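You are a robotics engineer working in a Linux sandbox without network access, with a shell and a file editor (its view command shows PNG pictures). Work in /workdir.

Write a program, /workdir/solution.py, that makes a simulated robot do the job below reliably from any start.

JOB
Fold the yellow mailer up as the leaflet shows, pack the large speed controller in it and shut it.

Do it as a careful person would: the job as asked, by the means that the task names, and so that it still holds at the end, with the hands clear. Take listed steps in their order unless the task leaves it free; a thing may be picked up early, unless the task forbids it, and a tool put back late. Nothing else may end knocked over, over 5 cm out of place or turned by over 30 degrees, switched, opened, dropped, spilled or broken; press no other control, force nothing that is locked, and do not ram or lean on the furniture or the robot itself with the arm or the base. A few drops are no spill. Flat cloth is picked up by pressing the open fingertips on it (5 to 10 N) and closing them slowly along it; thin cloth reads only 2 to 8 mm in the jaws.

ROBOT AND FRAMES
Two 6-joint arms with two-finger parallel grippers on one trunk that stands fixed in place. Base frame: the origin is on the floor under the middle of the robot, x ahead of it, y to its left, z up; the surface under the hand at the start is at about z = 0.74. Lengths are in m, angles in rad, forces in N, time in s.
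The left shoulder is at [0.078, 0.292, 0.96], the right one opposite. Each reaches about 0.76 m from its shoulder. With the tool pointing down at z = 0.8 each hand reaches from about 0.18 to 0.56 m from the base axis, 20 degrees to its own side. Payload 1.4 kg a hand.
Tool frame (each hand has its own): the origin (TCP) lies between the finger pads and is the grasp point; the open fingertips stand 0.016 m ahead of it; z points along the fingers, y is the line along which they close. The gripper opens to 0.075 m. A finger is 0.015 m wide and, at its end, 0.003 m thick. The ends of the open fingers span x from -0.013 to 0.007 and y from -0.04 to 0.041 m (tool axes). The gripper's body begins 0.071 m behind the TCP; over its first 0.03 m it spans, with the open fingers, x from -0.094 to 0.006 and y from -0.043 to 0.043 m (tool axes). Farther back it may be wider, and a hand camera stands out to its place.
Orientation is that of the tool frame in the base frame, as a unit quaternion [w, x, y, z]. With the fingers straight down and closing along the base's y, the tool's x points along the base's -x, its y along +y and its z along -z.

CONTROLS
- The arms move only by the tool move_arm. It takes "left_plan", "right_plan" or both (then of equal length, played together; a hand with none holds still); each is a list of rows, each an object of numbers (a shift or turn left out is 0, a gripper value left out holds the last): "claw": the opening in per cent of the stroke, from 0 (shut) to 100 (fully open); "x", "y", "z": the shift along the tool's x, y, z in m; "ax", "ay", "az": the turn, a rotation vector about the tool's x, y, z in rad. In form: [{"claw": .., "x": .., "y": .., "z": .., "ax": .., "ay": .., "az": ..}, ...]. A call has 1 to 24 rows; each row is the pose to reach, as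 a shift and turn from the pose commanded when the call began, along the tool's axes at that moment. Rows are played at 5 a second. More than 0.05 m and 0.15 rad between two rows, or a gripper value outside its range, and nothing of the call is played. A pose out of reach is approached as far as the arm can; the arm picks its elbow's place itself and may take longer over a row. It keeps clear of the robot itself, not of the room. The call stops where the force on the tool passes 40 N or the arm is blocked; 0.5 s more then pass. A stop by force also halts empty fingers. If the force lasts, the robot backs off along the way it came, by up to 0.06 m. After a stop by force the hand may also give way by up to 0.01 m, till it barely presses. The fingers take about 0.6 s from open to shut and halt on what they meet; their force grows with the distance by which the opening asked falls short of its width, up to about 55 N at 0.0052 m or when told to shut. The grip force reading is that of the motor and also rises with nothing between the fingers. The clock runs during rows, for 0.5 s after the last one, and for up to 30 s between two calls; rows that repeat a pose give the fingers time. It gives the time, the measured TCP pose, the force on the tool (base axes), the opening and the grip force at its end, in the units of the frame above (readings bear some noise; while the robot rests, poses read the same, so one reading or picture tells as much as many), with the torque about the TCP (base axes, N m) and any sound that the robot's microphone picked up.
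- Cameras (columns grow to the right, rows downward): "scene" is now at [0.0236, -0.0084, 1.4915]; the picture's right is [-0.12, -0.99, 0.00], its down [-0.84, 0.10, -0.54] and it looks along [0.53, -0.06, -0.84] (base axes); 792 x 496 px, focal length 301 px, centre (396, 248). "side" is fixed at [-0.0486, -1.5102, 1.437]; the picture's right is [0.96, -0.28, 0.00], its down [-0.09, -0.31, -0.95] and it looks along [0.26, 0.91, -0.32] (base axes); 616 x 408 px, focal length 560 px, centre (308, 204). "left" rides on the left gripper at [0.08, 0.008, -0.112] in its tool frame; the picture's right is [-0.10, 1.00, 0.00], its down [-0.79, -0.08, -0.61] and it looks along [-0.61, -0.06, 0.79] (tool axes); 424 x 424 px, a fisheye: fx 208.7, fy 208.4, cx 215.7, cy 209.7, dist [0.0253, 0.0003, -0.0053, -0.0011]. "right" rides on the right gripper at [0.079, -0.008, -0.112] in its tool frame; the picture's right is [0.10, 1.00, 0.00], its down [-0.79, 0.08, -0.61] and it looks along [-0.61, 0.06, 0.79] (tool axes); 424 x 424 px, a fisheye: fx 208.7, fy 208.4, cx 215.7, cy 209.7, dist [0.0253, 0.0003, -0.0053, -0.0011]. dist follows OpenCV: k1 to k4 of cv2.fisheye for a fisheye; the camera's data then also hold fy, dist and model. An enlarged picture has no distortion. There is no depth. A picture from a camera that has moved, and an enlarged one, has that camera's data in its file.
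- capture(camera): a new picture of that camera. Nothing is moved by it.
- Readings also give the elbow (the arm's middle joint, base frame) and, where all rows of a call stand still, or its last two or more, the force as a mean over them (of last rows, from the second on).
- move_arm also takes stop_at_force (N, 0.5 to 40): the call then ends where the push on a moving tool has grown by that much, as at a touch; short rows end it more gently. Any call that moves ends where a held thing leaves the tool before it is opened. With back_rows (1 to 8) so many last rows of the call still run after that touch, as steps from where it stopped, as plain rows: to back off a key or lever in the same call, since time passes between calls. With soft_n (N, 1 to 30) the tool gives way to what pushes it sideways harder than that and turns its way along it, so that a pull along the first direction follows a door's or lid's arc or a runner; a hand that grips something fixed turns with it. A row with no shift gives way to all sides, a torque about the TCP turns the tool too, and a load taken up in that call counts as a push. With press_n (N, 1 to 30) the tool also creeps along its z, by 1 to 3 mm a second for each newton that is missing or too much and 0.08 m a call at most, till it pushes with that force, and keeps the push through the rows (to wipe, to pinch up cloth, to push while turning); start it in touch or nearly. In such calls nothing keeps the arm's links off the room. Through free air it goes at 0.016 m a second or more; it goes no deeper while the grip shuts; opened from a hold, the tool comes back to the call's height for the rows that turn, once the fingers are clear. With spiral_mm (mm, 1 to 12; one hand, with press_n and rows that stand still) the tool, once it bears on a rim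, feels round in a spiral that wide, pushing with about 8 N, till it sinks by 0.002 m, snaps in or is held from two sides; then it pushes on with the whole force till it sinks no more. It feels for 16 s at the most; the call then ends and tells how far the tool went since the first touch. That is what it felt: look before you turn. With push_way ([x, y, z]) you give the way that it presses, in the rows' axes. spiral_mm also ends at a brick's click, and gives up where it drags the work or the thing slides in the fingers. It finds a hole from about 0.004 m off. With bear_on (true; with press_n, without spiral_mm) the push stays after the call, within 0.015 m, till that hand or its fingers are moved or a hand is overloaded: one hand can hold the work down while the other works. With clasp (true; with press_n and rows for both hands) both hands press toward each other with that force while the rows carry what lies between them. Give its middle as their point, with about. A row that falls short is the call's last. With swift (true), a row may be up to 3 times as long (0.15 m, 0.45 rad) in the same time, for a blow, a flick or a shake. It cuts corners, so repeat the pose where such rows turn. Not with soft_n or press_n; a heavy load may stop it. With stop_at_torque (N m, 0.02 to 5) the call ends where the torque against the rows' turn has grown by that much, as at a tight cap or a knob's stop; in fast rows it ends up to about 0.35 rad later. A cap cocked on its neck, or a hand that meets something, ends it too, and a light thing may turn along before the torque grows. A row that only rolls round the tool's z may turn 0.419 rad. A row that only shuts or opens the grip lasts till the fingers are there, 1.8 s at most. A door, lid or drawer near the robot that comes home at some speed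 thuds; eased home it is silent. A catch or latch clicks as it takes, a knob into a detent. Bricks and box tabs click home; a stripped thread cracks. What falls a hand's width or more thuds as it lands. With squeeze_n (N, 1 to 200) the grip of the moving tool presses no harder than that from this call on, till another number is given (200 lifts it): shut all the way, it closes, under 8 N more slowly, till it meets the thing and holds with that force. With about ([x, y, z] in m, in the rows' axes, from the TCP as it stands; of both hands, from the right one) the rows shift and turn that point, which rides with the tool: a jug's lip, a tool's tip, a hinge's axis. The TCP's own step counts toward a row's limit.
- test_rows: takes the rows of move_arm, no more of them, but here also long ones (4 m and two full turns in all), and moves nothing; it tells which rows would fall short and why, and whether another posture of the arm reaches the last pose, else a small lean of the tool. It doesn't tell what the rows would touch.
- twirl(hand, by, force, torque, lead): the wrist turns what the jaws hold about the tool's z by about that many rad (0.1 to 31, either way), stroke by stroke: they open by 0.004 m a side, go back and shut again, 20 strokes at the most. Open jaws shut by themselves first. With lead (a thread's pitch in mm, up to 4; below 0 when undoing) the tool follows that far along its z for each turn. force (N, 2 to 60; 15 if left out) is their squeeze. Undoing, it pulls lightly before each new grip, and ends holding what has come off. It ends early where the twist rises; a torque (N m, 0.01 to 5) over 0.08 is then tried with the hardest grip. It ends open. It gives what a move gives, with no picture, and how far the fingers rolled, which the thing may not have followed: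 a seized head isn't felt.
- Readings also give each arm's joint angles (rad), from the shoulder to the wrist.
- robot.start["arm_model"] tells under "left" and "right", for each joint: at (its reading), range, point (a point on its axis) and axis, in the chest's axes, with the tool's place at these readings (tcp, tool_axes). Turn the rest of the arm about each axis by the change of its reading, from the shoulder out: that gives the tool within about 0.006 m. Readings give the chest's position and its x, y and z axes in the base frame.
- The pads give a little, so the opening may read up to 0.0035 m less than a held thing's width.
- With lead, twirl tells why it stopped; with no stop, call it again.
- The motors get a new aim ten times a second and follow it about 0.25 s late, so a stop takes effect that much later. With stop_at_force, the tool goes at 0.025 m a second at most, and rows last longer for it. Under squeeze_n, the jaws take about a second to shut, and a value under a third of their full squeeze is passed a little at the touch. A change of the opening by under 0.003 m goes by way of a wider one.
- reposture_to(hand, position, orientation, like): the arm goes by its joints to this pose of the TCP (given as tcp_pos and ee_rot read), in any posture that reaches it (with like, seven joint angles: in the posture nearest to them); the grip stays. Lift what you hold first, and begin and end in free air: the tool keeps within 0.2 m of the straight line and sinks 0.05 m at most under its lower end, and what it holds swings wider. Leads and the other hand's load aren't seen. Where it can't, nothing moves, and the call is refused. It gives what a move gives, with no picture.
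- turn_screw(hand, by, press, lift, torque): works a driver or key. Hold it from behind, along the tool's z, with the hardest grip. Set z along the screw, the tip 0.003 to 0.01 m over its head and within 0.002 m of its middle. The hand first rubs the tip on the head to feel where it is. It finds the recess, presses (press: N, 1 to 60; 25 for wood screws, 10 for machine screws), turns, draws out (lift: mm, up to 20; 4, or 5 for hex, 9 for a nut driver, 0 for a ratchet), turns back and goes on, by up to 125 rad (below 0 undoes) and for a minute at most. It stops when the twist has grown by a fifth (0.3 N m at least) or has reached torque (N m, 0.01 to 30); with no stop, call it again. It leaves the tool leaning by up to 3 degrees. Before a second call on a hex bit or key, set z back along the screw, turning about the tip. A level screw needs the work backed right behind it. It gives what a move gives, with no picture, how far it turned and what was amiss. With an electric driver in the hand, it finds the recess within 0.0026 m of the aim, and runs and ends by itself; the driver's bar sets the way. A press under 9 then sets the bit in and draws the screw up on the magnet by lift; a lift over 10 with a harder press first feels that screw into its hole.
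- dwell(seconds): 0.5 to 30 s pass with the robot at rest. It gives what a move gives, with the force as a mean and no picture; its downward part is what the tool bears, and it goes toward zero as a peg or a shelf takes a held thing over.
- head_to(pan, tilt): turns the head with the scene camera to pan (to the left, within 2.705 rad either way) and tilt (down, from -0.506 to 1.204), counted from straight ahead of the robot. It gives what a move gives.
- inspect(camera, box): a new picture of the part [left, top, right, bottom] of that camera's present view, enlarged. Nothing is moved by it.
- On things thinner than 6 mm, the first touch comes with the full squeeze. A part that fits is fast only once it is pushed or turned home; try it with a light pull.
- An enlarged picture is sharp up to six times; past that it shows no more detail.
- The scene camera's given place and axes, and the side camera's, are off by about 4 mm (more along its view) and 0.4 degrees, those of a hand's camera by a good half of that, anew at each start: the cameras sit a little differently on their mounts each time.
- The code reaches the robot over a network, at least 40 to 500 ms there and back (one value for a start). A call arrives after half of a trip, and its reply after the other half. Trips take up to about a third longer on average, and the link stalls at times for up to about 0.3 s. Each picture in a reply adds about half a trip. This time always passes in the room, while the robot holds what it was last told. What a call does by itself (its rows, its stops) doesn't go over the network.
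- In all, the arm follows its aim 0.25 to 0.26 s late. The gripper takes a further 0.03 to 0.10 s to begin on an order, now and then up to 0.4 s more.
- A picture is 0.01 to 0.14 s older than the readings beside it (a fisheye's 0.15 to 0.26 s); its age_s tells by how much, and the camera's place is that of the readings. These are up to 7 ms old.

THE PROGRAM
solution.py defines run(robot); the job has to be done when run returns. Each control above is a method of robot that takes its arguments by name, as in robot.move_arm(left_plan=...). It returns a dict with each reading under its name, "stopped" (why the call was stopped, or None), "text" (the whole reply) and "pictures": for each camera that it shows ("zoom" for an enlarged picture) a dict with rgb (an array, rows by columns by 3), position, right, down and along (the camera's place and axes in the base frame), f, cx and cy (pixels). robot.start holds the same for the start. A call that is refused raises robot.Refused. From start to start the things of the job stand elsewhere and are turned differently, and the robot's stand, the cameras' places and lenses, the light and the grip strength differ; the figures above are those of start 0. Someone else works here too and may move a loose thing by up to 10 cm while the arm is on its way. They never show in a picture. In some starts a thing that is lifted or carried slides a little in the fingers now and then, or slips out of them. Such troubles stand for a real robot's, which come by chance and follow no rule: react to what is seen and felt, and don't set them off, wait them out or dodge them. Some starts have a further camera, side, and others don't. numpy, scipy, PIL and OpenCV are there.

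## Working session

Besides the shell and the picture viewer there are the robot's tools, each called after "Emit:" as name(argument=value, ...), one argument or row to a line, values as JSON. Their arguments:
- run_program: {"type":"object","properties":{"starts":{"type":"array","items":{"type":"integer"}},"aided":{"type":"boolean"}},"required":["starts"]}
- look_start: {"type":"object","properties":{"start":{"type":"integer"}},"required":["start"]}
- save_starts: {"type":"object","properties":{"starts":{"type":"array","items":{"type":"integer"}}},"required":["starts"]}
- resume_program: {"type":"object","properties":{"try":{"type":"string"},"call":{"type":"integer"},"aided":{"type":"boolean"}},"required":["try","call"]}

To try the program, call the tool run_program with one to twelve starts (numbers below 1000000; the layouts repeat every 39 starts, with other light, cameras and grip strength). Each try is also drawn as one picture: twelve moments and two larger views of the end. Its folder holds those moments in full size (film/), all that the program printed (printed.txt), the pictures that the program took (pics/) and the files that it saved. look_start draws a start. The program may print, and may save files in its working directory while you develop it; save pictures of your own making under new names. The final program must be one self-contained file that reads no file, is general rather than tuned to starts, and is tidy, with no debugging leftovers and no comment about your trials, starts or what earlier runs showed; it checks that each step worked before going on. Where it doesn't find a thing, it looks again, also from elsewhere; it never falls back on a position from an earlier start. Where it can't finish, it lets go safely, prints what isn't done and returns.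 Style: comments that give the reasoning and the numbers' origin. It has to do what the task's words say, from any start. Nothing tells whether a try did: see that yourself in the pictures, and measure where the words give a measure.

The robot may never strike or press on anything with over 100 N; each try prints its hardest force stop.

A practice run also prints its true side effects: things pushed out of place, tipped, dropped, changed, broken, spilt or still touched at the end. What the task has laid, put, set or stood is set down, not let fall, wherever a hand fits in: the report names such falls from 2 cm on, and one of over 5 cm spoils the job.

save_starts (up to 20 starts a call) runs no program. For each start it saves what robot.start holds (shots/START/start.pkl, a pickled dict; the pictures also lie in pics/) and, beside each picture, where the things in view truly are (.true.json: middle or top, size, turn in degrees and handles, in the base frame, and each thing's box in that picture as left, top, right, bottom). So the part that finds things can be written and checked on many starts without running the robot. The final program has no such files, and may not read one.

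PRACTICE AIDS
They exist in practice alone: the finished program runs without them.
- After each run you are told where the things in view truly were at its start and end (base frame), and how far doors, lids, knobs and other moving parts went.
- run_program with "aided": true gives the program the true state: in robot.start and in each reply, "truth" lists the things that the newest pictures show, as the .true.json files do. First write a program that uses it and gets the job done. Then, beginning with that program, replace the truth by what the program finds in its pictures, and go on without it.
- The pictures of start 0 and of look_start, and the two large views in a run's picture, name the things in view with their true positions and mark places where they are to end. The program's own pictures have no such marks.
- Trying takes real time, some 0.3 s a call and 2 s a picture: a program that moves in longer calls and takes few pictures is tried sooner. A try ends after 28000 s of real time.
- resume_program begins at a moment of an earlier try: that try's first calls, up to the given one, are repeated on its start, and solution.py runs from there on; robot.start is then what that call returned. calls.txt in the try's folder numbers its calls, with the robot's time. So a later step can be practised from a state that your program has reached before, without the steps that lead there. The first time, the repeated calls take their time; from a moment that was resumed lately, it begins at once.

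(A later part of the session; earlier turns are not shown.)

```bash
cd /workdir && cat dev/dev.py; cat b.sh r.sh s.sh l.sh d.sh; cat src/35_table.py
```

```text
# ================= development only
import pickle, json, os, time, traceback
np.set_printoptions(precision=1, suppress=True, linewidth=200)
_LOG=None;SEEN_A={};SEEN_P={};CKS={}
import lzma
def log(*a):
    global _LOG
    if _LOG is None: _LOG=open('log.txt','a')
    print(*[round(float(x),3) if isinstance(x,(float,np.floating)) else x for x in a],file=_LOG,flush=True)
SHORT={'front wall':'F','back wall':'B','lid':'lid','tuck flap':'flap'}
for s_ in('left','right'):
    for a_,b_ in {'outer wall':'O','wall top':'T','inner wall':'I','front ear':'fe','back ear':'be','lid wing':'w'}.items(): SHORT[s_+' '+a_]=s_[0]+b_
class Spy:
    def __init__(s,robot,n=0):
        s.r=robot;s.start=robot.start;s.Refused=robot.Refused;s.n=n;s.truth=robot.start.get('truth');s.clock=0;s.last=None
    def __getattr__(s,name):
        f=getattr(s.r,name)
        def g(**k):
            r=f(**k);s.n+=1
            if r.get('truth'): s.truth=r['truth']
            s.clock=r.get('clock',s.clock)
            if name in('move_arm','dwell'):
                s.last=r
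                ex=[l for l in r['text'].split('\n') if not l.startswith(('clock','left_','right_','chest','head','left joints','right joints'))]
                ex=[e[:200 if 'reach' in e else 45 if 'held thing' in e else 90] for e in ex if not e.startswith('stops so far')]
                if ex: log('  !!',s.n,ex)
            return r
        return g
class Dev(Folder):
    rec=None;options={}
    def __init__(s,robot):
        super().__init__(Spy(robot));s.rec=[]
    def save(s,name=None):
        d={k:v for k,v in vars(s).items() if k not in('robot','rec','table')}
        def plain(o):
            if type(o).__module__==Folder.__module__: return ('__obj__',type(o).__name__,plain(vars(o)))
            if isinstance(o,dict): return {k:plain(v) for k,v in o.items() if k!='rgb'}
            if isinstance(o,list): return [plain(v) for v in o]
            return o
        if s.table and 'table' not in CKS: CKS['table']=plain(s.table)
        CKS[s.robot.n]=pickle.dumps(plain(d))
        if name: log('CHECKPOINT',name,'call',s.robot.n,'t',s.robot.clock)
    @classmethod
    def load(cls,robot,path):
        if isinstance(path,str): n,d=pickle.load(open('/workdir/runs/'+path,'rb'))
        else:
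            import glob;n=path[1];C=pickle.loads(lzma.decompress(open('/workdir/runs/%s/cks.pkl'%path[0],'rb').read()));d=pickle.loads(C[n]);d['table']=C.get('table')
        def back(o):
            if isinstance(o,tuple) and len(o)==3 and isinstance(o[0],str) and o[0]=='__obj__':
                x=object.__new__(globals()[o[1]]);vars(x).update(back(o[2]));return x
            if isinstance(o,dict): return {k:back(v) for k,v in o.items()}
            if isinstance(o,list): return [back(v) for v in o]
            return o
        s=object.__new__(cls);vars(s).update(back(d));s.robot=Spy(robot,n);s.rec=[];s.heard=[];s.carrying=False
        for a in s.arms.values():
            if not hasattr(a,'stopped'): a.stopped=False
        return s
    def true(s):
        T={t['name']:t for t in s.robot.truth or []}
        A={SHORT[n[14:]]:t['now'] for n,t in T.items() if 'now' in t and n[14:] in SHORT}
        return T,A
    def more_truth(s,names):
        for n in sorted(names):
            if n not in[LONG[k] for k in s.true()[1]]:
                had=s.robot.truth;u,v=s.scene.project(s.place.to_base(panel_corners(s.folds)[list(PANELS).index(n)].mean(0)))
                s.robot.inspect(camera='scene',box=[int(u-12),int(v-10),int(u+12),int(v+10)]);s.robot.truth=had+s.robot.truth
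    def close_up(s,*a):
        s.robot.pic=super().close_up(*a);return s.robot.pic
    def hand_picture(s,h):
        p=super().hand_picture(h)
        if s.arms[h].gap>50: s.keep('hand',p,place=vars(s.controller))
        return p
    def keep(s,kind,pic,**k):
        pickle.dump(dict(pic={**vars(pic),'rgb':pic.rgb.astype('u1')},truth=s.true(),**k),open('%s_%04d.pkl'%(kind,s.robot.n),'wb'))
    def find_blank(s):
        super().find_blank();m=s.true()[0].get('yellow mailer')
        if m: s.offset=s.place.origin[:2]-m['centre'][:2]
        log(s.robot.n,'blank %.3f %.3f %.1f'%(s.place.x,s.place.y,s.place.yaw),s.offset*1000 if m else '');s.save()
    def find_controller(s):
        try: super().find_controller()
        finally: s.keep('ctl',s.robot.pic,place=vars(s.controller) if s.controller else None)
        c=s.true()[0].get('large speed controller');p=s.controller
        log(s.robot.n,'ctl %.3f %.3f %.0f'%(p.x,p.y,p.yaw),(c['centre'],c['yaw'],c['tilt']) if c else '');s.save()
    def lay_out(s,*a):
        if not(RESUME and len(s.arms['right'].sightings)>4): super().lay_out(*a)
    def raise_front(s):
        if s.folds['back']<30: super().raise_front()
    def raise_back(s):
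        if s.folds['right back ear']<30: super().raise_back()
    def fold_ears(s,h):
        if s.folds['right outer']<25: super().fold_ears(h)
    def clear_controller(s,*a):
        if not(s.folds['left wing']>80 and s.controller.near(s.place,60,180)): super().clear_controller(*a)
    def pack(s):
        if s.folds['flap']<20: super().pack()
    def shift(s,st):
        if RESUME and(st.yaw==-90 and s.folds['back']>30 or s.folds['right back ear']>30): return
        super().shift(st)
    def survey(s):
        if RESUME: return
        super().survey();s.keep('table',s.scene,place=vars(s.place),ctl=vars(s.controller));log('table %.2f %.2f'%(s.table.near,s.table.right),['%.3f %.3f'%(p.x,p.y) for p in s.stations()])
    def see(s,*ch):
        before=dict(place=vars(s.place),folds=dict(s.folds),choices=ch);err=None
        try: super().see(*ch)
        except Failed as e: err=e
        if s.robot.truth: s.more_truth({k for g in ch if g for k in g[0]})
        s.keep('see',s.robot.pic,offset=getattr(s,'offset',0),**before);T,A=s.true();m=T.get('yellow mailer');o=''
        if m:
            tp=Place(*(m['centre'][:2]+s.offset),m['yaw']);o='ERR%s %.1f t%s '%(tp.to_own(s.place.origin)[:2],wrap(s.place.yaw-tp.yaw),m['tilt'])+' '.join('%s:%.0f/%.0f'%(k,s.folds[LONG[k]],v) for k,v in A.items() if abs(s.folds[LONG[k]]-v)>3.5)
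            if TRUST:
                if err or not s.place.near(tp,2,1): s.place=tp;s.folds=before['folds']
                s.folds.update({LONG[k]:v for k,v in A.items()});err=None
        log(s.robot.n,'see t%.0f %.3f %.3f %.1f'%(s.robot.clock,s.place.x,s.place.y,s.place.yaw),' '.join('%s=%.0f'%(k,s.folds[n]) for k,n in LONG.items() if abs(s.folds[n]-SEEN_F.get(n,0))>2.5),o);SEEN_F.update({n:v for n,v in s.folds.items() if abs(v-SEEN_F.get(n,0))>2.5});s.save()
        if err: raise err
    def ensure(s,what,done,step,look,*a):
        def logged():
            log(s.robot.n,'>>',what);s.save()
            try: step()
            except Exception as e: log('  TROUBLE',[f.name for f in traceback.extract_tb(e.__traceback__)[1:-1]],repr(e)[:70]);raise
        super().ensure(what,done,logged,look,*a)
    def calibrate(s,h,n):
        a=s.arms[h];g=s.at(h,(118,0,6),hand(360,35,-8),place=Place(.34,.065,-90));q=s.reach(g)
        super().calibrate(h,n);log(s.robot.n,'cal',h,len(a.sightings),'moved',((a.true_pose(q)[0]-g.p)*1000).round(),'res %.1f'%np.abs([A@a.errors-b for A,b in a.sightings] or 0).max())
    def tell(s,label='',only=None):
        s.save();T,A=s.true();m=T.get('yellow mailer');o=''
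        if m and s.place: o='m%s %.0f t%s'%(np.round(s.place.to_own(m['centre'])).astype(int).tolist(),m['yaw']-s.place.yaw,m['tilt'])
        tips=' '.join('%s%s'%(h[0].upper(),np.round(s.place.to_own(a.pose()[0]),1).tolist())+'f%s'%np.round(a.force@s.place.R).astype(int).tolist()+('w%.0f g%.0f'%(a.width,s.robot.last[h+'_grasp_force'] if s.robot.last else 0) if a.width>2 else '') for h,a in s.arms.items() if a.pose()[0][2]<0.96 and np.linalg.norm(a.pose()[0]-SEEN_P.get(h,0))>.0015 or a.pose()[0][2]<0.85 and a.width>2);SEEN_P.update({h:a.pose()[0] for h,a in s.arms.items()})
        detail(s.robot.n,label,tips.replace(', ',','),o.replace(', ',','),' '.join(f'{k}={v:.1f}' if abs(v)<5 else f'{k}={v:.0f}' for k,v in sorted(A.items()) if abs(v-SEEN_A.get(k,0))>.8));SEEN_A.update({k:v for k,v in A.items() if abs(v-SEEN_A.get(k,0))>.8})
    def snap(s,label='',cams=('side','scene'),at=(0,20,40),rad=0.15):
        p=s.place.to_base(at);ims=[]
        for c in cams:
            if c in HANDS: im=s.robot.capture(camera=c)['pictures'][c]['rgb']
            else:
                if c=='side' and not hasattr(s,'sidecam'): s.sidecam=Picture(s.robot.capture(camera='side')['pictures']['side'])
                cam=s.scene if c=='scene' else s.sidecam
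                u,v=cam.project(p);r=rad*cam.focal[0]/((p-cam.p)@cam.R[:,2]);W,H=cam.size
                im=s.robot.inspect(camera=c,box=[int(max(0,u-r)),int(max(0,v-r*.66)),int(min(W,u+r)),int(min(H,v+r*.66))])['pictures']['zoom']['rgb']
            ims.append(cv2.resize(np.asarray(im),None,fx=400/im.shape[0],fy=400/im.shape[0],interpolation=cv2.INTER_AREA))
        im=np.ascontiguousarray((255*(np.hstack(ims)[...,::-1]/255.)**.75).astype('u1'));cv2.putText(im,f'{s.robot.n} {label}',(5,25),0,.9,(255,255,0),2)
        cv2.imwrite(f'snap_{s.robot.n:04d}.jpg',im);s.tell('snap '+str(label))
    def follow(s,tracks,*a,**k):
        super().follow(tracks,*a,**k)
        fr=[f for f in traceback.extract_stack()[:-1] if f.name not in('move','swing','follow','work','settle')][-1]
        s.tell('%s:%d'%(fr.name,fr.lineno)+''.join(' lag%s'%np.round((s.arms[h].pose()[0]-s.arms[h].goal.p)@s.place.R*1000).astype(int) for h in tracks)) if s.place else 0
def detail(*a): print(*a,file=open('detail.txt','a'))
LONG={'F':'front','B':'back','lid':'lid','flap':'flap',**{h[0]+b:h+' '+a for h in HANDS for a,b in{'outer':'O','top':'T','inner':'I','front ear':'fe','back ear':'be','wing':'w'}.items()}};SEEN_F={};TRUST=True
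def run(robot):
    j=Dev.load(robot,RESUME) if RESUME else Dev(robot)
    try: experiment(j);log('DONE')
    except Exception as e: log('EXC',[(f.name,f.lineno) for f in traceback.extract_tb(e.__traceback__)[1:]],repr(e)[:200])
    open('cks.pkl','wb').write(lzma.compress(pickle.dumps(CKS),preset=1))
RESUME=None;ANG={};SKIP=[]
#!/bin/bash
# build a development solution.py; the experiment comes on stdin
cd /workdir; cat src/*.py dev/dev.py - > solution.py; python3 -m py_compile solution.py
#!/bin/bash
# r.sh try call [TRUST] : build a solution that goes on with the job from a checkpoint
printf 'RESUME=("%s",%s);TRUST=%s\ndef experiment(j): j.do_job()\n' $1 $2 ${3:-True} | /workdir/b.sh
python3 -c "
import pickle,lzma;C=pickle.loads(lzma.decompress(open('/workdir/runs/$1/cks.pkl','rb').read()));print('ok' if $2 in C else 'NO CHECKPOINT')"
#!/bin/bash
# s.sh try... : one-line summary of steps with retries and troubles
cd /workdir; for d in runs/$1*/; do python3 - $d <<'P'
import sys,re,itertools
L=open(sys.argv[1]+'log.txt').read().split('\n');o=[];t=''
for l in L:
    if '>>' in l: o.append((l.split('>> ')[1].replace('the ','').replace('speed controller','ctl').replace(' wall','').replace('mailer ',''),l.split()[0]))
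    elif 'TROUBLE' in l or l.startswith(('EXC','DONE')): o.append(('\n   '+l.strip()[:260].replace("'",''),''))
    m=re.search(r'see t(\d+)',l);t=m[1] if m else t
s=''
for k,g in itertools.groupby(o,key=lambda x:x[0]):
    g=list(g)
    if len(g)>1 or not g[0][1]: s+='%s%s; '%(k,' x%d@%s'%(len(g),g[0][1]) if g[0][1] else '')
print(sys.argv[1][5:-1],'t'+t,s)
P
done
#!/bin/bash
# l.sh [try] [from] [to]: compact step log
cd /workdir; d=$(ls -d runs/*$1*/ | tail -1)
python3 - $d ${2:-0} ${3:-99999} <<'P'
import sys,re
n=0
for l in open(sys.argv[1]+'log.txt'):
    l=l.rstrip();m=re.match(r'(\d+) ',l)
    if m: n=int(m[1])
    if not int(sys.argv[2])<=n<=int(sys.argv[3]) or ' ctl ' in l: continue
    l=re.sub(r'ERR\[ ?-?[01]\.\d? +-?[01]\.\d? ?\] -?0\.\d ','',l).replace(' t0 ',' ').replace('the ','').replace(' 0.',' .')
    print(l[:300],end=' ' if '>>' in l else '\n')
P
#!/bin/bash
# d.sh try from to [grep -v pattern]
cd /workdir; awk -v a=$2 -v b=$3 '$1>=a && $1<=b' $(ls -d runs/*$1*/ | tail -1)detail.txt | grep -v "${4:-press\|ready\|lift\|park}" | sed -E 's/\.[0-9]([],])/\1/g; s/\[ +/[/g; s/ +/ /g; s/ -?0 t0 / /; s/:[0-9]*([0-9][0-9][0-9]) /\1 /; s/ g0//' | cut -c1-170


# ---------------------------------------------------------------- the controller and the table

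# Corners of the controller's black base, red heat sink and fan (half length, half width, top).
CONTROLLER = np.array([(sx * x, sy * y, z) for sx in (-1, 1) for sy in (-1, 1) for x, y, z in
                       ((29, 23, 0), (29, 23, 19), (25, 21, 29), (16, 16, 37))], float)
FAN_HUB = np.array([(x, y, 37) for x in (-8, 8) for y in (-8, 8)], float)


def is_red(rgb):
    return rgb[..., 0] > 1.8 * rgb[..., 1] + 12


def is_black_or_red(rgb):
    """Both are far poorer in green than the table and the mat; so is card in the shade."""
    _, g, b = np.moveaxis(rgb, -1, 0)
    light = np.percentile(g, 75)
    return (g < 0.45 * light) & ~(is_yellow(rgb) & (g - b > 0.08 * light))


def spot_controller(picture):
    """The middles of the three patches most like the controller: small, dark, partly red."""
    view, grid = top_view(picture, MIDDLE, 450, 3)
    dark, red = np.float32(is_black_or_red(view)), np.float32(is_red(view))
    core, wide = cv2.blur(dark, (15, 15)), cv2.blur(dark, (41, 41))
    score = core - wide + np.interp(cv2.blur(red, (15, 15)), (0, 0.1, 0.5, 0.7), (-1, 0, 0, -1))
    for _ in range(3):
        behind = grid[np.unravel_index(score.argmax(), score.shape)]
        score[np.linalg.norm(grid - behind, axis=-1) < 0.05] = -2
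        # Its middle is 19 mm above the table, so nearer to the camera than the patch it hides.
        yield Place(*(behind + (picture.p - behind) * 19 * MM / (picture.p[2] - TABLE))[:2])


def fit_controller(picture, around, reach):
    """The controller's place within reach mm of around, or None if it isn't there."""
    share, place = match_silhouette(picture, is_black_or_red, [CONTROLLER], around,
                                    range(0, 180, 3), reach, 1)
    # A third of it looks red, but not the hub of its fan; a motor is red in the middle.
    red = is_red(top_view(picture, place, 80, 1)[0])
    whole, hub = (red[silhouette(picture.p, [place.to_base(part)], place, 80, 1) > 0].mean()
                  for part in (CONTROLLER, FAN_HUB))
    return place if share > 0.55 and 0.08 < whole < 0.55 and hub < 0.5 else None


class Table:
    """Where there is room on the table, from one picture with the hands out of the way."""

    REACH, CELL = 480, 4

    def __init__(self, picture, blank, controller):
        view, self.grid = top_view(picture, MIDDLE, self.REACH, self.CELL)
        xs, self.ys = self.grid[:, 0, 0], self.grid[0, :, 1]
        parts = [blank.to_base(corners) for corners in panel_corners({})]
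        ours = grow(self.mask(parts + [controller.to_base(CONTROLLER)], picture.p), 3) > 0
        beige = np.median(view[(grow(ours, 5) > 0) & ~ours], axis=0)
        r, g, b = np.moveaxis(view / beige, -1, 0)
        mat = cv2.medianBlur(np.uint8((g > 1.3 * r) & (g > 0.3)), 5) > 0
        # The bare table is smooth; print, edges and other things show sharp contrast.
        sharp = cv2.morphologyEx(g, cv2.MORPH_GRADIENT, np.ones((3, 3))) > 0.3 * g
        odd = (g < 0.3) | (np.abs(b - g) > 0.25 * g) | (r > 1.25 * g)
        self.taken = np.where(mat, False, sharp | odd) & ~ours
        ahead = (np.abs(self.ys - 0.08) < 0.24) & ~ours & ~mat
        off_table = (self.taken & ahead).sum(axis=1) > 0.5 * ahead.sum(axis=1)
        # The table's near edge, the mat's left edge, and along y the nearest thing behind.
        self.near = xs[(xs < 0.36) & off_table].max(initial=0.19)
        self.right = self.ys[(mat.sum(axis=0) > 15) & (self.ys < 0)].max(initial=-0.45)
        behind = self.taken & (xs > 0.5)[:, None]
        self.far = np.where(behind.any(axis=0), xs[behind.argmax(axis=0)], xs[-1])

    def mask(self, parts, eye=MIDDLE.origin + 100 * Z):
        return silhouette(eye, parts, MIDDLE, self.REACH, self.CELL)

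    def room_behind(self, points):
        """How far (m) these points could go away from the robot."""
        return np.min(np.interp(points[:, 1], self.ys, self.far) - points[:, 0])

    def route(self, start, end):
        """Places that lead the flat blank from start to end, clear of the mat and the leaflet."""
        angle, way = wrap(end.yaw - start.yaw), end.origin - start.origin
        count = 1 + int(max(abs(angle) / 10, np.linalg.norm(way) / 0.03))
        places = [start]
        for part in np.arange(1, count) / count:
            x, y, _ = start.origin + part * way
            yaw = start.yaw + part * angle
            y += max(0, self.right + 0.015 - Place(x, y, yaw).to_base(RIM_POINTS)[:, 1].min())
            x += np.clip(self.room_behind(Place(x, y, yaw).to_base(RIM_POINTS)) - 0.025, -0.05, 0)
            places.append(Place(x, y, yaw))
        return places + [end]
```

```bash
cd /workdir && ./l.sh 083_start0 | cut -c1-260; echo ======; ./l.sh 083_start23 | cut -c1-260
```

```text
4 blank .354 .121 -29.8 [4.8 3.6]
table .20 -0.28 ['0.322 .065', '0.322 .065', '0.395 .065']
15 cal left 4 moved [ 8.  6. -0.] res 1.4
24 cal right 4 moved [ 12.  -8. -11.] res 1.6
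24 >> slide mailer into reach 24 >> set speed controller aside 50 blank .296 .063 -63.6 [8.2 3.3]
51 >> slide mailer into reach   TROUBLE ['stroke', 'slide', 'move', 'follow', 'follow', 'play', 'g', 'call'] Refused('row 2 steps farther than a row can; nothing moved')
62 blank .301 .064 -79.9 [9.3 1. ]
63 >> slide mailer into reach   TROUBLE ['stroke', 'slide', 'move', 'follow', 'follow', 'play', 'g', 'call'] Refused('row 2 steps farther than a row can; nothing moved')
74 blank .306 .064 -82.0 [9.2 .2]
75 >> slide mailer into reach 85 blank .312 .064 -84.9 [ 9.5 -1.2]
86 >> slide mailer into reach 96 blank .318 .066 -87.8 [ 9.6 -0.4]
116 cal left 9 moved [ 4. -4.  1.] res 1.9
133 cal right 8 moved [ 6. -5.  .] res 1.9
134 see t309 .318 .066 -87.8  t0
134 >> loosen back wall 147 see t339 .309 .065 -87.4 B=5 t0
147 >> loosen left wall 158 see t366 .309 .063 -87.2 lI=9 t0
158 >> loosen right wall 169 see t394 .310 .064 -87.2 rI=9 t0
169 >> pry up front wall   !! 170 ["stopped in row 13 (left hand): arm was blocked (arm near robot's body); comman"]
  TROUBLE ['pry', 'pry', 'press', 'swing', 'follow', 'follow'] Failed("stopped in row 13 (left hand): arm was blocked (arm near t
178 see t412 .310 .064 -87.2  t0
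178 >> pry up front wall   !! 179 ["stopped in row 14 (left hand): arm was blocked (arm near robot's body); comman"]
  TROUBLE ['pry', 'pry', 'press', 'swing', 'follow', 'follow'] Failed("stopped in row 14 (left hand): arm was blocked (arm near t
187 see t432 .310 .064 -87.2  t0
187 >> pry up front wall   !! 188 ["stopped in row 14 (left hand): arm was blocked (arm near robot's body); comman"]
  TROUBLE ['pry', 'pry', 'press', 'swing', 'follow', 'follow'] Failed("stopped in row 14 (left hand): arm was blocked (arm near t
196 see t452 .309 .064 -87.2 F=3 t0
196 >> pry up front wall   !! 197 ["stopped in row 13 (left hand): arm was blocked (arm near robot's body); comman"]
  TROUBLE ['pry', 'pry', 'press', 'swing', 'follow', 'follow'] Failed("stopped in row 13 (left hand): arm was blocked (arm near t
205 see t471 .309 .064 -87.2  t0
205 >> pry up front wall   !! 206 ["stopped in row 13 (left hand): arm was blocked (arm near robot's body); comman"]
  TROUBLE ['pry', 'pry', 'press', 'swing', 'follow', 'follow'] Failed("stopped in row 13 (left hand): arm was blocked (arm near t
214 see t491 .309 .064 -87.2  t0
214 >> pry up front wall   !! 215 ["stopped in row 13 (left hand): arm was blocked (arm near robot's body); comman"]
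  TROUBLE ['pry', 'pry', 'press', 'swing', 'follow', 'follow'] Failed("stopped in row 13 (left hand): arm was blocked (arm near t
223 see t510 .309 .064 -87.2  t0
223 >> pry up front wall   !! 224 ["stopped in row 13 (left hand): arm was blocked (arm near robot's body); comman"]
  TROUBLE ['pry', 'pry', 'press', 'swing', 'follow', 'follow'] Failed("stopped in row 13 (left hand): arm was blocked (arm near t
232 see t530 .309 .064 -87.2  t0
EXC [('experiment', 2027), ('do_job', 1849), ('raise_front', 1960), ('raise_front', 1462), ('ensure', 1993), ('ensure', 1120)] Failed("could not pry up front wall: stopped in row 13 (left hand): arm was blocked (arm near robot's body); commanded pose is now me
======
4 blank .325 .329 -105.1 [-1.2  .1]
table .19 -0.13 ['0.317 .083', '0.280 .083', '0.395 .065']
15 cal left 4 moved [ 5. -1.  9.] res .5
24 cal right 4 moved [ 5. 16. 17.] res 1.6
24 >> slide mailer into reach 24 >> set speed controller aside   !! 44 ["left hand out of reach, approached as far as arm can: row 2 (row 2: arm would meet robot's body; short by .008 m and .035 rad)"]
  TROUBLE ['stroke', 'slide', 'move', 'follow', 'follow'] Failed('a hand fell short')
52 blank .258 .143 -103.9 [ 1.7 -3. ]
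53 >> slide mailer into reach 63 blank .309 .094 -92.6 [2.5 1.5]
64 >> slide mailer into reach 72 blank .317 .083 -90.7 [1.3 1.1]
92 cal left 9 moved [ 2. -0. -3.] res 1.9
107 cal right 7 moved [ 2.  1. -1.] res 1.1
108 see t229 .317 .083 -90.6  t0
108 >> loosen back wall 119 see t254 .319 .083 -90.8  t0
119 >> loosen back wall 131 see t280 .308 .080 -89.9 B=4 t0
131 >> loosen left wall 143 see t306 .308 .080 -90.0 lI=7 t0
143 >> loosen right wall 157 see t337 .309 .079 -89.8 rI=10 t0
157 >> pry up front wall   !! 162 ["left hand out of reach, approached as far as arm can: row 6 (row 6: arm would meet robot's body; short by .013 m and .035 rad)"]
  TROUBLE ['pry', 'pry', 'press', 'move', 'follow', 'follow'] Failed('a hand fell short')
  !! 165 ["left hand out of reach, approached as far as arm can: row 3 (row 3: arm would meet robot's body; short by .008 m and .0 rad)"]
171 see t362 .309 .079 -89.9  t0
171 >> pry up front wall   !! 175 ["left hand out of reach, approached as far as arm can: row 6 (row 6: arm would meet robot's body; short by .016 m and .052 rad)"]
  TROUBLE ['pry', 'pry', 'press', 'move', 'follow', 'follow'] Failed('a hand fell short')
  !! 178 ["left hand out of reach, approached as far as arm can: row 3 (row 3: arm would meet robot's body; short by .01 m and .0 rad)"]
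  !! 179 ["left hand out of reach, approached as far as arm can: row 1 (row 1: arm would meet robot's body; short by .008 m and .017 rad)"]
185 see t389 .308 .079 -89.9  t0
185 >> pry up front wall   !! 188 ["left hand out of reach, approached as far as arm can: row 6 (row 6: arm would meet robot's body; short by .015 m and .052 rad)"]
  TROUBLE ['pry', 'pry', 'press', 'move', 'follow', 'follow'] Failed('a hand fell short')
  !! 191 ["left hand out of reach, approached as far as arm can: row 2 (row 2: arm would meet robot's body; short by .011 m and .017 rad)"]
197 see t413 .308 .079 -89.9  t0
197 >> pry up front wall   !! 200 ["left hand out of reach, approached as far as arm can: row 5 (row 5: arm would meet robot's body; short by .004 m and .017 rad)"]
  TROUBLE ['pry', 'pry', 'press', 'move', 'follow', 'follow'] Failed('a hand fell short')
  !! 203 ["left hand out of reach, approached as far as arm can: row 5 (row 5: arm would meet robot's body; short by .01 m and .0 rad)"]
  !! 204 ["left hand out of reach, approached as far as arm can: row 1 (row 1: arm would meet robot's body; short by .004 m and .017 rad)"]
  !! 205 ["left hand out of reach, approached as far as arm can: row 1 (row 1: arm would meet robot's body; short by .008 m and .017 rad)"]
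  !! 206 ["left hand out of reach, approached as far as arm can: row 1 (row 1: arm would meet robot's body; short by .007 m and .017 rad)"]
  !! 207 ["left hand out of reach, approached as far as arm can: row 1 (row 1: arm would meet robot's body; short by .008 m and .017 rad)"]
212 see t438 .308 .079 -89.9  t0
212 >> pry up front wall   !! 215 ["left hand out of reach, approached as far as arm can: row 1 (row 1: arm would meet robot's body; short by .007 m and .035 rad)"]
  TROUBLE ['pry', 'pry', 'press', 'settle', 'move', 'follow', 'follow'] Failed('a hand fell short')
223 see t460 .308 .079 -89.9  t0
223 >> pry up front wall   !! 226 ["left hand out of reach, approached as far as arm can: row 6 (row 6: arm would meet robot's body; short by .015 m and .035 rad)"]
  TROUBLE ['pry', 'pry', 'press', 'move', 'follow', 'follow'] Failed('a hand fell short')
234 see t482 .308 .079 -89.9  t0
234 >> pry up front wall   !! 239 ["left hand out of reach, approached as far as arm can: row 6 (row 6: arm would meet robot's body; short by .014 m and .035 rad)"]
  TROUBLE ['pry', 'pry', 'press', 'move', 'follow', 'follow'] Failed('a hand fell short')
  !! 242 ["left hand out of reach, approached as far as arm can: row 3 (row 3: arm would meet robot's body; short by .006 m and .0 rad)"]
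248 see t509 .308 .079 -89.9  t0
EXC [('experiment', 2027), ('do_job', 1849), ('raise_front', 1960), ('raise_front', 1462), ('ensure', 1993), ('ensure', 1120)] Failed('could not pry up front wall: a hand fell short')
```

```bash
cd /workdir && ./l.sh 083_start9 240 | cut -c1-260; echo ======; ./l.sh 083_start16 | cut -c1-220
```

```text
242 see t603 .398 .066 -88.3 F=87 B=81 t0
243 >> turn in right ears 260 see t657 .398 .066 -88.4 F=81 rfe=88 rbe=88 t0
260 >> turn in left ears 278 see t714 .398 .066 -88.4 lfe=86 lbe=87 rI=7 t0
279 >> lock right wall   !! 304 ['heard: click']
311 see t813 .400 .074 -88.3 F=87 B=86 rO=89 rT=70 rI=80 rT:70/86
311 >> lock right wall 328 see t869 .396 .076 -88.8  rT:70/89 rI:80/90
328 >> lock right wall 346 see t924 .393 .079 -88.8  rT:70/92
EXC [('experiment', 2027), ('do_job', 1857), ('fold_side', 1662), ('ensure', 1993), ('ensure', 1120)] Failed('could not lock right wall: it did not stay so')
======
4 blank .454 .207 -103.1 [ .9 -5.2]
table .30 -0.24 ['0.376 .065', '0.376 .065', '0.395 .065']
15 cal left 4 moved [ 8. -7.  4.] res .6
24 cal right 4 moved [10. -9.  1.] res 1.5
24 >> slide mailer into reach 35 blank .385 .079 -90.4 [ 2.5 -4.5]
36 >> slide mailer into reach 44 blank .378 .068 -90.0 [ 2.2 -4.1]
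64 cal left 9 moved [-0.  2.  1.] res 1.6
79 cal right 7 moved [ 2.  1. -3.] res .9
80 see t150 .378 .068 -90.1  t0
80 >> loosen back wall 92 see t174 .374 .066 -89.4 B=6 t0
92 >> loosen left wall 104 see t199 .375 .068 -89.2 lI=9 t0
104 >> loosen right wall 115 see t223 .375 .067 -89.4 rI=9 t0
115 >> pry up front wall 129 see t250 .379 .066 -89.9 F=17 t0
129 >> pry up front wall 141 see t275 .381 .066 -90.1 F=28 t0
141 >> pry up front wall 153 see t300 .381 .066 -90.2 F=53 t1
153 >> fold front wall 169 see t339 .384 .067 -93.0 F=83 t7
169 >> lift back wall   TROUBLE ['lift', 'move'] Failed('left hand cannot reach [0.575, .215, .838]')
184 see t378 .383 .065 -93.7 B=40 t0
184 >> fold back wall   TROUBLE ['fold', 'swing'] Failed('left hand cannot reach [0.585, .21, .824]')
193 see t396 .384 .065 -93.1 rI=6 t0
193 >> fold back wall 210 see t442 .385 .066 -92.4 B=90 lbe=-17 rbe=-16 t0
210 >> slide mailer on 219 see t461 .399 .062 -84.9  t0
220 >> turn in right ears 237 see t508 .399 .062 -85.0 F=77 B=83 rI=9 rfe=85 rbe=86 t0
237 >> turn in left ears 254 see t557 .399 .062 -85.1 lfe=86 lbe=85 t0
255 >> lock right wall   !! 283 ['stopped in row 9 (right hand): held thing']
293 see t651 .400 .066 -84.4 F=83 rO=87 rT=83 rI=96 rT:83/76 rfe:85/89 rI:96/102
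293 >> lock left wall   !! 318 ['stopped in row 9 (left hand): held thing ']
  !! 319 ['heard: click']
329 see t741 .401 .058 -84.5 F=88 B=88 lO=89 lT=82 lI=95 rT:83/78 rfe:85/89 rI:96/101 rbe:86/89 lfe:86/89
332 >> set speed controller aside 346 >> fold right wing 359 see t807 .401 .058 -84.6 rw=94 rT:84/79 rfe:85/89 lfe:86/89 rI:96/100
359 >> fold left wing 372 see t841 .400 .058 -83.8 lw=94 rT:84/79 rfe:85/89 lfe:86/89 rI:96/100
373 >> pack speed controller 395 see t888 .400 .058 -83.8  rT:85/79 rfe:85/89 lfe:86/89 rI:96/100
396 >> fold tuck flap 415 see t933 .400 .056 -81.6 flap=45 rT:85/79 rfe:85/89 rI:96/100 lfe:86/89
415 >> shut lid   !! 434 ['stopped in row 3 (right hand): held thing']
  !! 435 ['stopped in row 2 (right hand): held thing']
450 see t1005 .403 .056 -81.4 F=82 B=93 lid=46 rT:85/79 rfe:85/89 lfe:86/89 rI:96/100
453 >> shut lid 482 see t1076 .401 .056 -81.3 lid=54 flap=30 rT=86 rT:86/79 rfe:85/89 rI:96/100
DONE
```

```bash
cd /workdir && ls runs/083_start16 | head -20; ls runs/083_start16/film; ./d.sh 083_start16 415 490 | cut -c1-200; ./d.sh 083_start16 270 293 | cut -c1-200
```

```text
calls.txt
cks.pkl
ctl_0006.pkl
ctl_0036.pkl
ctl_0045.pkl
ctl_0220.pkl
ctl_0255.pkl
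ctl_0332.pkl
ctl_0346.pkl
ctl_0373.pkl
ctl_0396.pkl
detail.txt
film
film.png
hand_0334.pkl
hand_0375.pkl
hand_0452.pkl
hand_0484.pkl
log.txt
pics
00_0s.png
01_33s.png
02_80s.png
03_121s.png
04_174s.png
05_275s.png
06_386s.png
07_595s.png
08_698s.png
09_786s.png
10_972s.png
11_1090s.png
416 plant_backstop725 lag[1 -1 -1] L[-176,81,64]f[2,-5,0] m[-4,-2,1] 
417 plant_backstop726 lag[0 1 2] L[-8,63,13]f[0,5,-2] m[-4,-2,1] 
418 plant_backstop727 lag[0 1 1] m[-4,-2,1] lid=-0.1
419 plant_backstop728 lag[-2 4 -2] L[-10,65,2]f[1,0,10] m[-4,-2,1] 
420 tuck791 lag[0 1 0] m[-4,-2,1] 
421 tuck792 lag[-1 -1 6] R[-16,63,200]f[-4,6,2]w48 m[-4,-2,1] 
422 tuck793 lag[0 -1 -1] R[-15,62,193]f[4,-6,-2]w48 m[-4,-2,1] 
423 tuck793 lag[0 0 0] m[-4,-2,1] 
424 tuck794 lag[0 -2 2] R[-14,36,185]f[-2,4,2]w48 m[-4,-2,1] B=89 flap=57 lid=6
425 tuck804 lag[2 0 0] R[-13,17,168]f[-2,4,2]w45 m[-4,-2,1] B=92 flap=65 lid=14
426 tuck804 lag[2 3 5] R[-13,12,160]f[-2,5,4]w46 m[-4,-2,1] flap=77 lid=17
427 tuck804 lag[2 3 6] R[-13,-1,142]f[-3,2,4]w46 m[-4,-2,1] flap=89 lid=27
428 tuck804 lag[1 3 9] R[-14,-13,127]f[-3,1,4]w40 m[-4,-8,1] flap=109 lid=33
429 tuck804 lag[0 7 11] R[-14,-18,117]f[0,-2,5]w31 m[-4,-6,1] flap=121 lid=36
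430 tuck804 lag[1 6 6] R[-13,-26,97]f[0,-1,5]w29 g1 m[-4,-6,1] flap=128 lid=50
431 tuck809 lag[0 8 9] R[-14,-30,74]f[0,-2,4]w29 g2 m[-4,-6,1] flap=131 lid=65
432 tuck809 lag[-1 6 8] R[-15,-32,73]f[0,-2,4]w29 g3 m[-4,-6,1] flap=130 lid=66
433 tuck809 lag[0 4 2] R[-15,-34,68]f[-1,0,3]w29 g3 m[-4,-6,1] flap=126 lid=71
438 tuck811 lag[3 -1 -2] R[-12,-42,76]f[3,-4,3]w50 m[-4,-6,1] F=84 flap=98 lid=74
439 step829 lag[3 3 0] R[-12,-48,60]f[2,-5,10]w70 m[-4,-6,1] flap=88 lid=91
442 step832 lag[-3 1 4] R[112,-80,113]f[-2,3,0]w70 m[-4,-6,1] 
444 clear_backstop733 lag[0 1 0] L[-178,74,64]f[2,-3,1] m[-3,-7,1] 
451 lid_is_down816 lag[1 0 1] L[-133,-15,46]f[-1,-4,1]w75 m[-3,-3,1] -1 t0 
454 plant_backstop725 lag[2 0 -1] L[-176,81,63]f[1,-5,1] m[-3,-3,1] -1 t0 
455 plant_backstop726 lag[0 0 0] L[-8,62,11]f[0,4,-2] m[-3,-3,1] -1 t0 
456 plant_backstop728 lag[-4 4 -2] L[-11,66,2]f[0,2,11] m[-3,-3,1] -1 t0 
457 tuck791 lag[-2 2 5] R[113,-67,179]f[-1,3,1]w48 m[-3,-3,1] -1 t0 
458 tuck792 lag[-1 3 0] R[-15,-33,133]f[-1,-1,1]w48 m[-3,-3,1] -1 t0 
459 tuck793 lag[1 0 0] R[-13,-37,133]f[-3,4,0]w48 m[-3,-3,1] -1 t0 
460 tuck793 lag[0 0 1] R[-15,-37,134]f[3,-3,0]w48 m[-3,-3,1] -1 t0 
461 tuck793 lag[0 0 0] m[-3,-3,1] -1 t0 
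462 tuck794 lag[3 1 -3] R[-11,-41,103]f[0,1,2]w48 m[-3,-3,1] -1 t0 
463 tuck804 lag[3 4 -3] R[-11,-37,97]f[-1,1,2]w46 m[-3,-3,1] -1 t0 
464 tuck804 lag[5 8 -1] R[-9,-27,94]f[-1,0,2]w46 m[-3,-3,1] -1 t0 
465 tuck804 lag[10 8 -2] R[-5,-24,93]f[-2,4,0]w46 m[-3,-3,1] -1 t0 
466 tuck804 lag[11 7 -3] R[-3,-25,91]f[0,0,2]w40 m[-3,-11,1] -1 t0 
467 tuck804 lag[11 5 -5] R[-3,-28,85]f[-1,1,3]w31 m[-3,-11,1] -1 t0 
468 tuck804 lag[9 5 -4] R[-6,-28,86]f[1,1,3]w29 m[-3,-11,1] -1 t0 
469 tuck809 lag[9 10 5] R[-5,-28,71]f[-1,1,3]w29 m[-4,-11,1] -1 t0 flap=89 lid=90
470 tuck809 lag[9 11 5] R[-6,-27,71]f[0,2,4]w28 m[-4,-11,1] -1 t0 
471 tuck809 lag[9 10 4] R[-6,-28,70]f[0,2,4]w28 m[-4,-11,1] -1 t0 flap=88 lid=91
472 tuck811 lag[8 -7 -10] R[-7,-47,71]f[3,-5,0]w50 m[-4,-13,1] flap=91 lid=87
473 step829 lag[9 1 1] R[-5,-50,61]f[3,-6,10]w70 m[-4,-13,1] flap=88 lid=91
476 step832 lag[1 0 1] R[115,-81,111]f[-2,4,0]w70 m[-4,-13,1] 
478 clear_backstop733 lag[-1 1 -1] L[-178,74,64]f[2,-5,1] m[-4,-13,1] 
483 lid_is_down816 lag[1 0 0] L[-134,-14,44]f[0,-3,1]w75 m[-3,-3,1] 
270 raise_side585 lag[-1 0 0] R[189,-29,55]f[-1,-4,1]w45 m[-4,-3,1] 
271 raise_side586 lag[0 -1 -1] R[190,-31,22]f[0,1,2]w45 m[-4,-3,1] 
272 raise_side587 lag[0 1 1] R[190,-28,24]f[0,-1,-3]w45 m[-4,-3,1] 
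273 raise_side587 lag[-1 0 1] R[190,-29,24]f[0,3,-2]w45 m[-4,-3,1] 
274 raise_side587 lag[0 0 0] R[191,-29,23]f[0,0,2]w45 m[-4,-3,1] 
275 raise_side588 lag[6 1 -5] R[170,-28,21]f[2,2,-3]w45 m[-4,-3,1] rI=11 rO=1.4 rT=1.1
276 raise_side589 lag[-3 2 4] R[75,-27,115]f[3,-3,2]w45 m[-4,-3,1] B=88 rI=19 rO=76 rT=7 rbe=88 rfe=86
277 raise_side591 lag[0 1 0] R[168,-29,114]f[-1,0,-3]w45 m[-4,-3,1] rI=12 rT=1.3 rfe=84
278 step645 lag[1 1 1] R[162,-17,41]f[3,-3,1] m[-4,-3,1] rO=37 rbe=86
279 step646 lag[-3 -2 -1] lag[1 0 1] R[67,-20,42]f[2,-1,6]w35 m[-4,-3,1] F=82 rI=32 rO=89 rT=86 rbe=89 rfe=92
281 step654 lag[0 -1 0] L[-166,-26,105]f[0,3,0] R[66,-20,40]f[2,1,5]w35 g2 m[-4,-3,1] rT=89
282 latch618 lag[-2 1 3] R[65,-18,18]f[4,-4,3]w36 g1 m[-6,-2,1] B=87 F=84 rI=54 rO=89 rT=94 rfe=91
285 latch619 lag[-5 -4 -2] L[-167,-30,104]f[1,3,0] R[75,-22,6]f[1,-2,11]w9 g7 m[-6,-2,1] rI=105 rO=90 rT=75
286 latch624 lag[-1 0 1] R[74,-19,11]f[-3,3,-2]w15 m[-7,-1,1] rI=102 rO=90 rT=76 rfe=89
287 latch625 lag[-1 0 1] R[82,-18,11]f[-3,4,-1]w75 m[-7,-1,1] 
288 latch626 lag[-1 2 1] R[82,-17,86]f[-1,0,-2]w75 m[-7,-1,1] 
289 latch627 lag[-1 -1 2] R[204,-40,111]f[-3,3,-1]w75 m[-7,-1,1] 
```

```bash
cd /workdir && cat src/30_mailer.py; cat tools/t_see.py
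```

```text
# ---------------------------------------------------------------- the folding mailer

def panel_table():
    """Each panel's parent, its direction and hinge distance from the middle, and its shape."""
    def both_x(half):
        return half + [(-x, y) for x, y in half[::-1]]

    def both_y(half):
        return half + [(x, -y) for x, y in half[::-1]]
    panels = {
        # The floor's own "fold" is its tipping backward under the weight of the lid.
        "floor": (None, -Y, -51.5, both_x([(83.3, -51.5), (83.3, 51.5)])),
        "front": ("floor", -Y, 51.5, both_x([(5.3, -95), (10.7, -104.4), (80, -104.4),
                                             (80, -51.5)])),
        "back": ("floor", Y, 51.5, both_x([(80, 51.5), (80, 104.4)])),
        "lid": ("back", Y, 104.4, both_x([(72.2, 104.4), (72.2, 204)])),
        "flap": ("lid", Y, 204, both_x([(67.3, 204), *HALF_OUTLINE[-5:]]))}
    ear = [(80, 55), (123.2, 55), (126.9, 58.7), (126.9, 86.9), (102.5, 100.8), (80, 102.8)]
    for side, s in (("left", -1), ("right", 1)):
        for name, parent, hinge, shape in (
                ("front ear", "front", 80, [(x, -y) for x, y in ear[::-1]]),
                ("back ear", "back", 80, ear),
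                ("outer", "floor", 83.3, both_y([(83.3, -51.5), (89, -52.9), (136.3, -52.9)])),
                ("top", side + " outer", 136.3, both_y([(136.3, -48.6), (143.1, -48.6)])),
                ("inner", side + " top", 143.1, both_y([(143.1, -48.6), (193.7, -45.7)])),
                ("wing", "lid", 72.2, HALF_OUTLINE[-16:-7])):
            panels[f"{side} {name}"] = parent, s * X, hinge, [(s * x, y) for x, y in shape[::s]]
    return panels


PANELS = panel_table()


def panel_frames(angles):
    """For each panel the (R, t) that takes its flat points to where the folds put them."""
    frames = {}
    for name, (parent, out, hinge, _) in PANELS.items():
        R, t = frames.get(parent, (np.eye(3), np.zeros(3)))
        fold, pivot = turn(np.cross(out, Z), angles.get(name, 0)), out * hinge + Z * CARD / 2
        frames[name] = R @ fold, t + R @ (pivot - fold @ pivot)
    return frames


def panel_corners(folds):
    """The corners of each panel in the mailer's frame."""
    return [np.array([(x, y, CARD / 2) for x, y in PANELS[name][3]]) @ R.T + t
            for name, (R, t) in panel_frames(folds).items()]


def panel_map():
    """Which panel lies at each mm of the flat blank (offset by 300), or -1."""
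    labels = np.full((601, 601), -1, np.int16)
    for index, (*_, shape) in enumerate(PANELS.values()):
        cv2.fillPoly(labels, [np.int32((np.array(shape)[:, ::-1] + 300) * 16)], index, shift=4)
    return labels


def edge_samples():
    """Flat points every 4 mm round all panels: their panel, place, normal, and if cut."""
    samples = []
    for index, (*_, shape) in enumerate(PANELS.values()):
        corners = np.array([(x, y, CARD / 2) for x, y in shape])
        for a, b in zip(corners, np.roll(corners, -1, axis=0)):
            count, out = round(np.linalg.norm(b - a) / 4), np.cross(unit(b - a), Z)
            for p in a + np.outer(np.arange(count) + 0.5, b - a) / count:
                cut = cv2.pointPolygonTest(OUTLINE, tuple((p + 1.5 * out)[:2]), False) < 0
                samples.append((index, p, out, cut))
    return [np.array(column) for column in zip(*samples)]


PANEL_MAP = panel_map()
EDGE_PANEL, EDGE_POINTS, EDGE_NORMALS, EDGE_CUT = edge_samples()


class MailerView:
    """The mailer at a supposed place and with supposed folds, held against a picture."""

    def __init__(self, picture, place, folds):
        self.picture, self.place, self.folds = picture, place, folds
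        self.eye = place.to_own(picture.p)
        self.R, self.t = (np.array(part) for part in zip(*panel_frames(folds).values()))
        R = self.R[EDGE_PANEL]
        middle = np.einsum("nij,nj->ni", R, EDGE_POINTS) + self.t[EDGE_PANEL]
        self.out = np.einsum("nij,nj->ni", R, EDGE_NORMALS)
        self.along = np.cross(R[:, :, 2], self.out)
        self.sight = unit(self.eye - middle)
        self.facing = np.sum(R[:, :, 2] * self.sight, axis=1)
        # Edges lie on the face that shows; seen edge-on, on the inner one, with card beyond it.
        self.face = np.tanh(30 * (self.facing + 0.15))[:, None]
        self.points = middle + R[:, :, 2] * CARD / 2 * self.face
        self.pixels = self.project(self.points)
        self.scale = picture.focal[0] / np.linalg.norm(self.eye)    # pixels per mm

    def project(self, points):
        return self.picture.project(self.place.to_base(points))

    def card_before(self, points):
        """How far in front of each point its ray first meets card (-inf where it meets none)."""
        flat = np.einsum("pji,npj->npi", self.R, points[:, None] - self.t)
        rays = np.einsum("pji,nj->npi", self.R, self.sight)
        ahead = (CARD / 2 - flat[..., 2]) / rays[..., 2]
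        met = np.int32(np.clip(flat + rays * ahead[..., None] + 300.5, 0, 600))
        on_panel = PANEL_MAP[met[..., 0], met[..., 1]] == np.arange(len(PANELS))
        return np.where(on_panel, ahead, -np.inf).max(axis=1)

    def edges(self, reach):
        """Look across each edge that should show, reach mm each way, for where yellow ends.

        An edge shows against the background, or against other card if its dark cut side faces
        the camera.  Gives those samples, their weights, how clearly each was found (0 to 1),
        the pixels found and the directions looked along.
        """
        across = unit(np.cross(self.along, self.sight)) * np.sign(self.face)
        free = np.isinf(self.card_before(self.points + 4 * across))
        dark = EDGE_CUT & (np.sum(self.out * self.sight, axis=1) > 0.35)
        seen = np.flatnonzero((dark | free & (self.facing * self.face[:, 0] > 0.08))
                              & (self.card_before(self.points - 1.5 * across) < 1))
        weights = np.linalg.norm(np.cross(self.along, self.sight)[seen], axis=1)
        pixels = self.pixels[seen]
        out = unit(self.project((self.points + across)[seen]) - pixels)
        steps = np.arange(-reach - 3, reach + 3.1, 0.25)
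        grid = pixels[:, None] + self.scale * steps[:, None] * out[:, None]
        aside = self.scale * (out[:, ::-1] * [1, -1])[:, None]
        rgb = np.mean([self.picture.sample(grid + mm * aside) for mm in (-2, 0, 2)], axis=0)
        # Green less 1.25 times blue is about nil on the table and on anything dark.
        yellow = gaussian_filter1d(np.maximum(rgb[..., 1] - 1.25 * rgb[..., 2], 0), 2, axis=1)
        inside, outside = np.roll(yellow, 6, 1), np.roll(yellow, -6, 1)
        drop = np.roll(yellow, 1, 1) - np.roll(yellow, -1, 1)
        steepest = (drop >= np.roll(drop, 1, 1)) & (drop > np.roll(drop, -1, 1))
        clear = np.clip(2.5 * (inside - outside) / (inside + 8) - 0.4, 0, 1)
        clear *= steepest * np.roll(is_yellow(rgb), 7, 1) * (np.abs(steps) <= reach)
        best = (clear * (1 - 0.5 * np.abs(steps) / reach)).argmax(axis=1)
        rows = np.arange(len(seen))
        return seen, weights, clear[rows, best], grid[rows, best], out

    def unevenness(self):
        """The area (mm2) that belies this view: each panel should be card of one even shade."""
        step = max(1, round(2 * self.scale))
        shades = self.picture.shades(step)
        rows, cols = np.ogrid[:shades.shape[0], :shades.shape[1]]
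        across, down = ((step * index - centre) / focal for index, centre, focal
                        in zip((cols, rows), self.picture.centre, self.picture.focal))
        nearest, labels = np.zeros(shades.shape), np.zeros(shades.shape, int)
        for label, (corners, R) in enumerate(zip(panel_corners(self.folds), self.R), start=1):
            inside = cv2.fillPoly(np.zeros(shades.shape, np.uint8),
                                  [np.int32(self.project(corners) * 16 / step)], 1, shift=4)
            a, b, c = self.place.R @ R[:, 2] @ self.picture.R / ((corners[0] - self.eye) @ R[:, 2])
            nearness = inside * (a * across + b * down + c)     # one over the depth
            labels[nearness > nearest], nearest = label, np.maximum(nearest, nearness)
        means = (np.bincount(labels.ravel(), shades.ravel()) + 1) \
            / (np.bincount(labels.ravel(), shades.ravel() > 0) + 1)
        means[0] = 0
        odd = np.interp(np.abs(shades - means[labels]), (0.12, 0.45), (0, 1))    # shadows are less
        odd[(labels == 0) & (shades < 0.97)] = 0    # the card tints its own shadow yellow
        return odd.sum() * (step / self.scale) ** 2

    def score(self, reach):
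        """Edges that are found count for this view; missing ones and uneven shades against it."""
        _, weights, clear, _, _ = self.edges(reach)
        return weights @ (clear - 0.5) - self.unevenness() / 10

    def share_found(self):
        _, weights, clear, _, _ = self.edges(1.5)
        return np.average(clear > 0.3, weights=weights)

    def refined(self, doubts, reaches):
        """The view that fits the edges best, with each fold free by about doubts[name] degrees."""
        def view(x):
            changed = {name: self.folds[name] + by for name, by in zip(doubts, x[3:])}
            place = Place(*(self.place.origin[:2] + x[:2] * MM), self.place.yaw + x[2])
            return MailerView(self.picture, place, {**self.folds, **changed})
        x = np.zeros(3 + len(doubts))
        prior = np.diag(3.0 / np.r_[30, 30, 10, list(doubts.values())]) ** 2
        for reach in reaches:
            now = view(x)
            seen, weights, clear, pixels, out = now.edges(reach)
            miss = np.sum((pixels - now.pixels[seen]) * out, axis=1) / now.scale
            J = np.array([np.sum((view(x + step).pixels - now.pixels)[seen] * out, axis=1)
                          for step in 0.1 * np.eye(len(x))]).T * 10 / now.scale
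            step = np.zeros(len(x))
            for spread in reach * np.array([1, 0.5, 0.3, 0.2, 0.2]):    # drops stray edges
                W = weights * clear / (1 + ((miss - J @ step) / spread) ** 2) ** 2
                step = np.linalg.solve(J.T * W @ J + prior, J.T * W @ miss - prior @ x)
            x += step
        return view(x)

    def best_of(self, choices):
        """The best view among these choices of changed folds; a change needs evidence."""
        def merit(view):
            change = max(abs(view.folds[name] - angle) for name, angle in self.folds.items())
            return view.score(2.5) - min(change / 2, 20)
        views = [MailerView(self.picture, self.place, {**self.folds, **c}) for c in choices]
        return max([self] + views, key=merit)


def fit_mailer(picture, place, folds, doubts, choices):
    """Find the mailer near where it was, folded about as expected or as one of the choices."""
    _, found = match_silhouette(picture, is_yellow, panel_corners(folds), place,
                                place.yaw + np.arange(-24, 25, 3), 80, 3)
    views = [MailerView(picture, start, folds).refined(doubts, (12, 8, 5, 3))
             for start in (place, found)]
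    view = max(views, key=lambda view: view.score(1.5))
    for _ in range(2):
        for group in choices:
            view = view.best_of(group)
        view = view.refined(doubts, (5, 3, 2))
    return view
# t_see.py [-v] files... : rerun Bench.see on saved pictures; -v draws overlays to view/a.png
import sys,glob,pickle
from multiprocessing import Pool
exec(''.join(open(f).read() for f in sorted(glob.glob('/workdir/src/*.py'))))
LONG={'F':'front','B':'back','lid':'lid','flap':'flap',**{h[0]+b:h+' '+a for h in HANDS for a,b in{'outer':'O','top':'T','inner':'I','front ear':'fe','back ear':'be','wing':'w'}.items()}}
def load(f):
    d=pickle.load(open(f,'rb'));p=object.__new__(Picture);vars(p).update(d['pic']);p.rgb=np.float32(p.rgb);return d,p
def draw(p,place,folds):
    v=MailerView(p,place,folds);im=np.ascontiguousarray((255*(p.rgb[...,::-1]/255)**.7).astype('u1'));seen,w,clear,px,out=v.edges(1.5)
    for q,c in zip(v.pixels[seen],clear): cv2.circle(im,tuple(int(x) for x in np.round(q)),2,(0,160,0) if c>.3 else (0,0,255),-1)
    return im
def one(f):
    d,p=load(f);j=object.__new__(Bench);j.place=Place(d['place']['x'],d['place']['y'],d['place']['yaw']);j.folds=d['folds'];j.close_up=lambda *a:p;o='';j.park=lambda **k:(_ for _ in()).throw(Failed())
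    try: j.see(*d['choices'])
    except Failed: o='FAILED '
    T,A=d['truth'];m=T.get('yellow mailer');v=MailerView(p,j.place,j.folds)
    if m:
        tp=Place(*(m['centre'][:2]+d['offset']),m['yaw']);e=tp.to_own(j.place.origin)[:2];y=wrap(j.place.yaw-tp.yaw)
        if np.abs(e).max()>1.5 or abs(y)>1 or abs(m['tilt']-j.folds['floor'])>2.5: o+='%s %.1f t%.0f/%d '%(e.round(1),y,j.folds['floor'],m['tilt'])
    o+=' '.join('%s:%.0f/%.0f'%(k,j.folds[LONG[k]],x) for k,x in A.items() if abs(j.folds[LONG[k]]-x)>3.5)
    if V: o+=' '+' '.join('%s=%.0f'%(k,j.folds[n]) for k,n in LONG.items() if abs(j.folds[n])>3 and k not in A)
    if o or v.share_found()<.7: o='%s %.2f %s'%(f[f.index('runs/')+5:].replace('start','').replace('see_0','')[:-4],v.share_found(),o)
    return o,draw(p,j.place,j.folds) if V else 0
V='-v' in sys.argv
if __name__=='__main__':
    R=Pool().map(one,[a for a in sys.argv[1:] if a!='-v'])
    for o,_ in R:
        if o: print(o)
    print(len(R),'pictures')
    if V: cv2.imwrite('/workdir/view/a.png',np.hstack([cv2.resize(i,None,fx=520/i.shape[0],fy=520/i.shape[0],interpolation=cv2.INTER_AREA)[:520] for _,i in R]))
```

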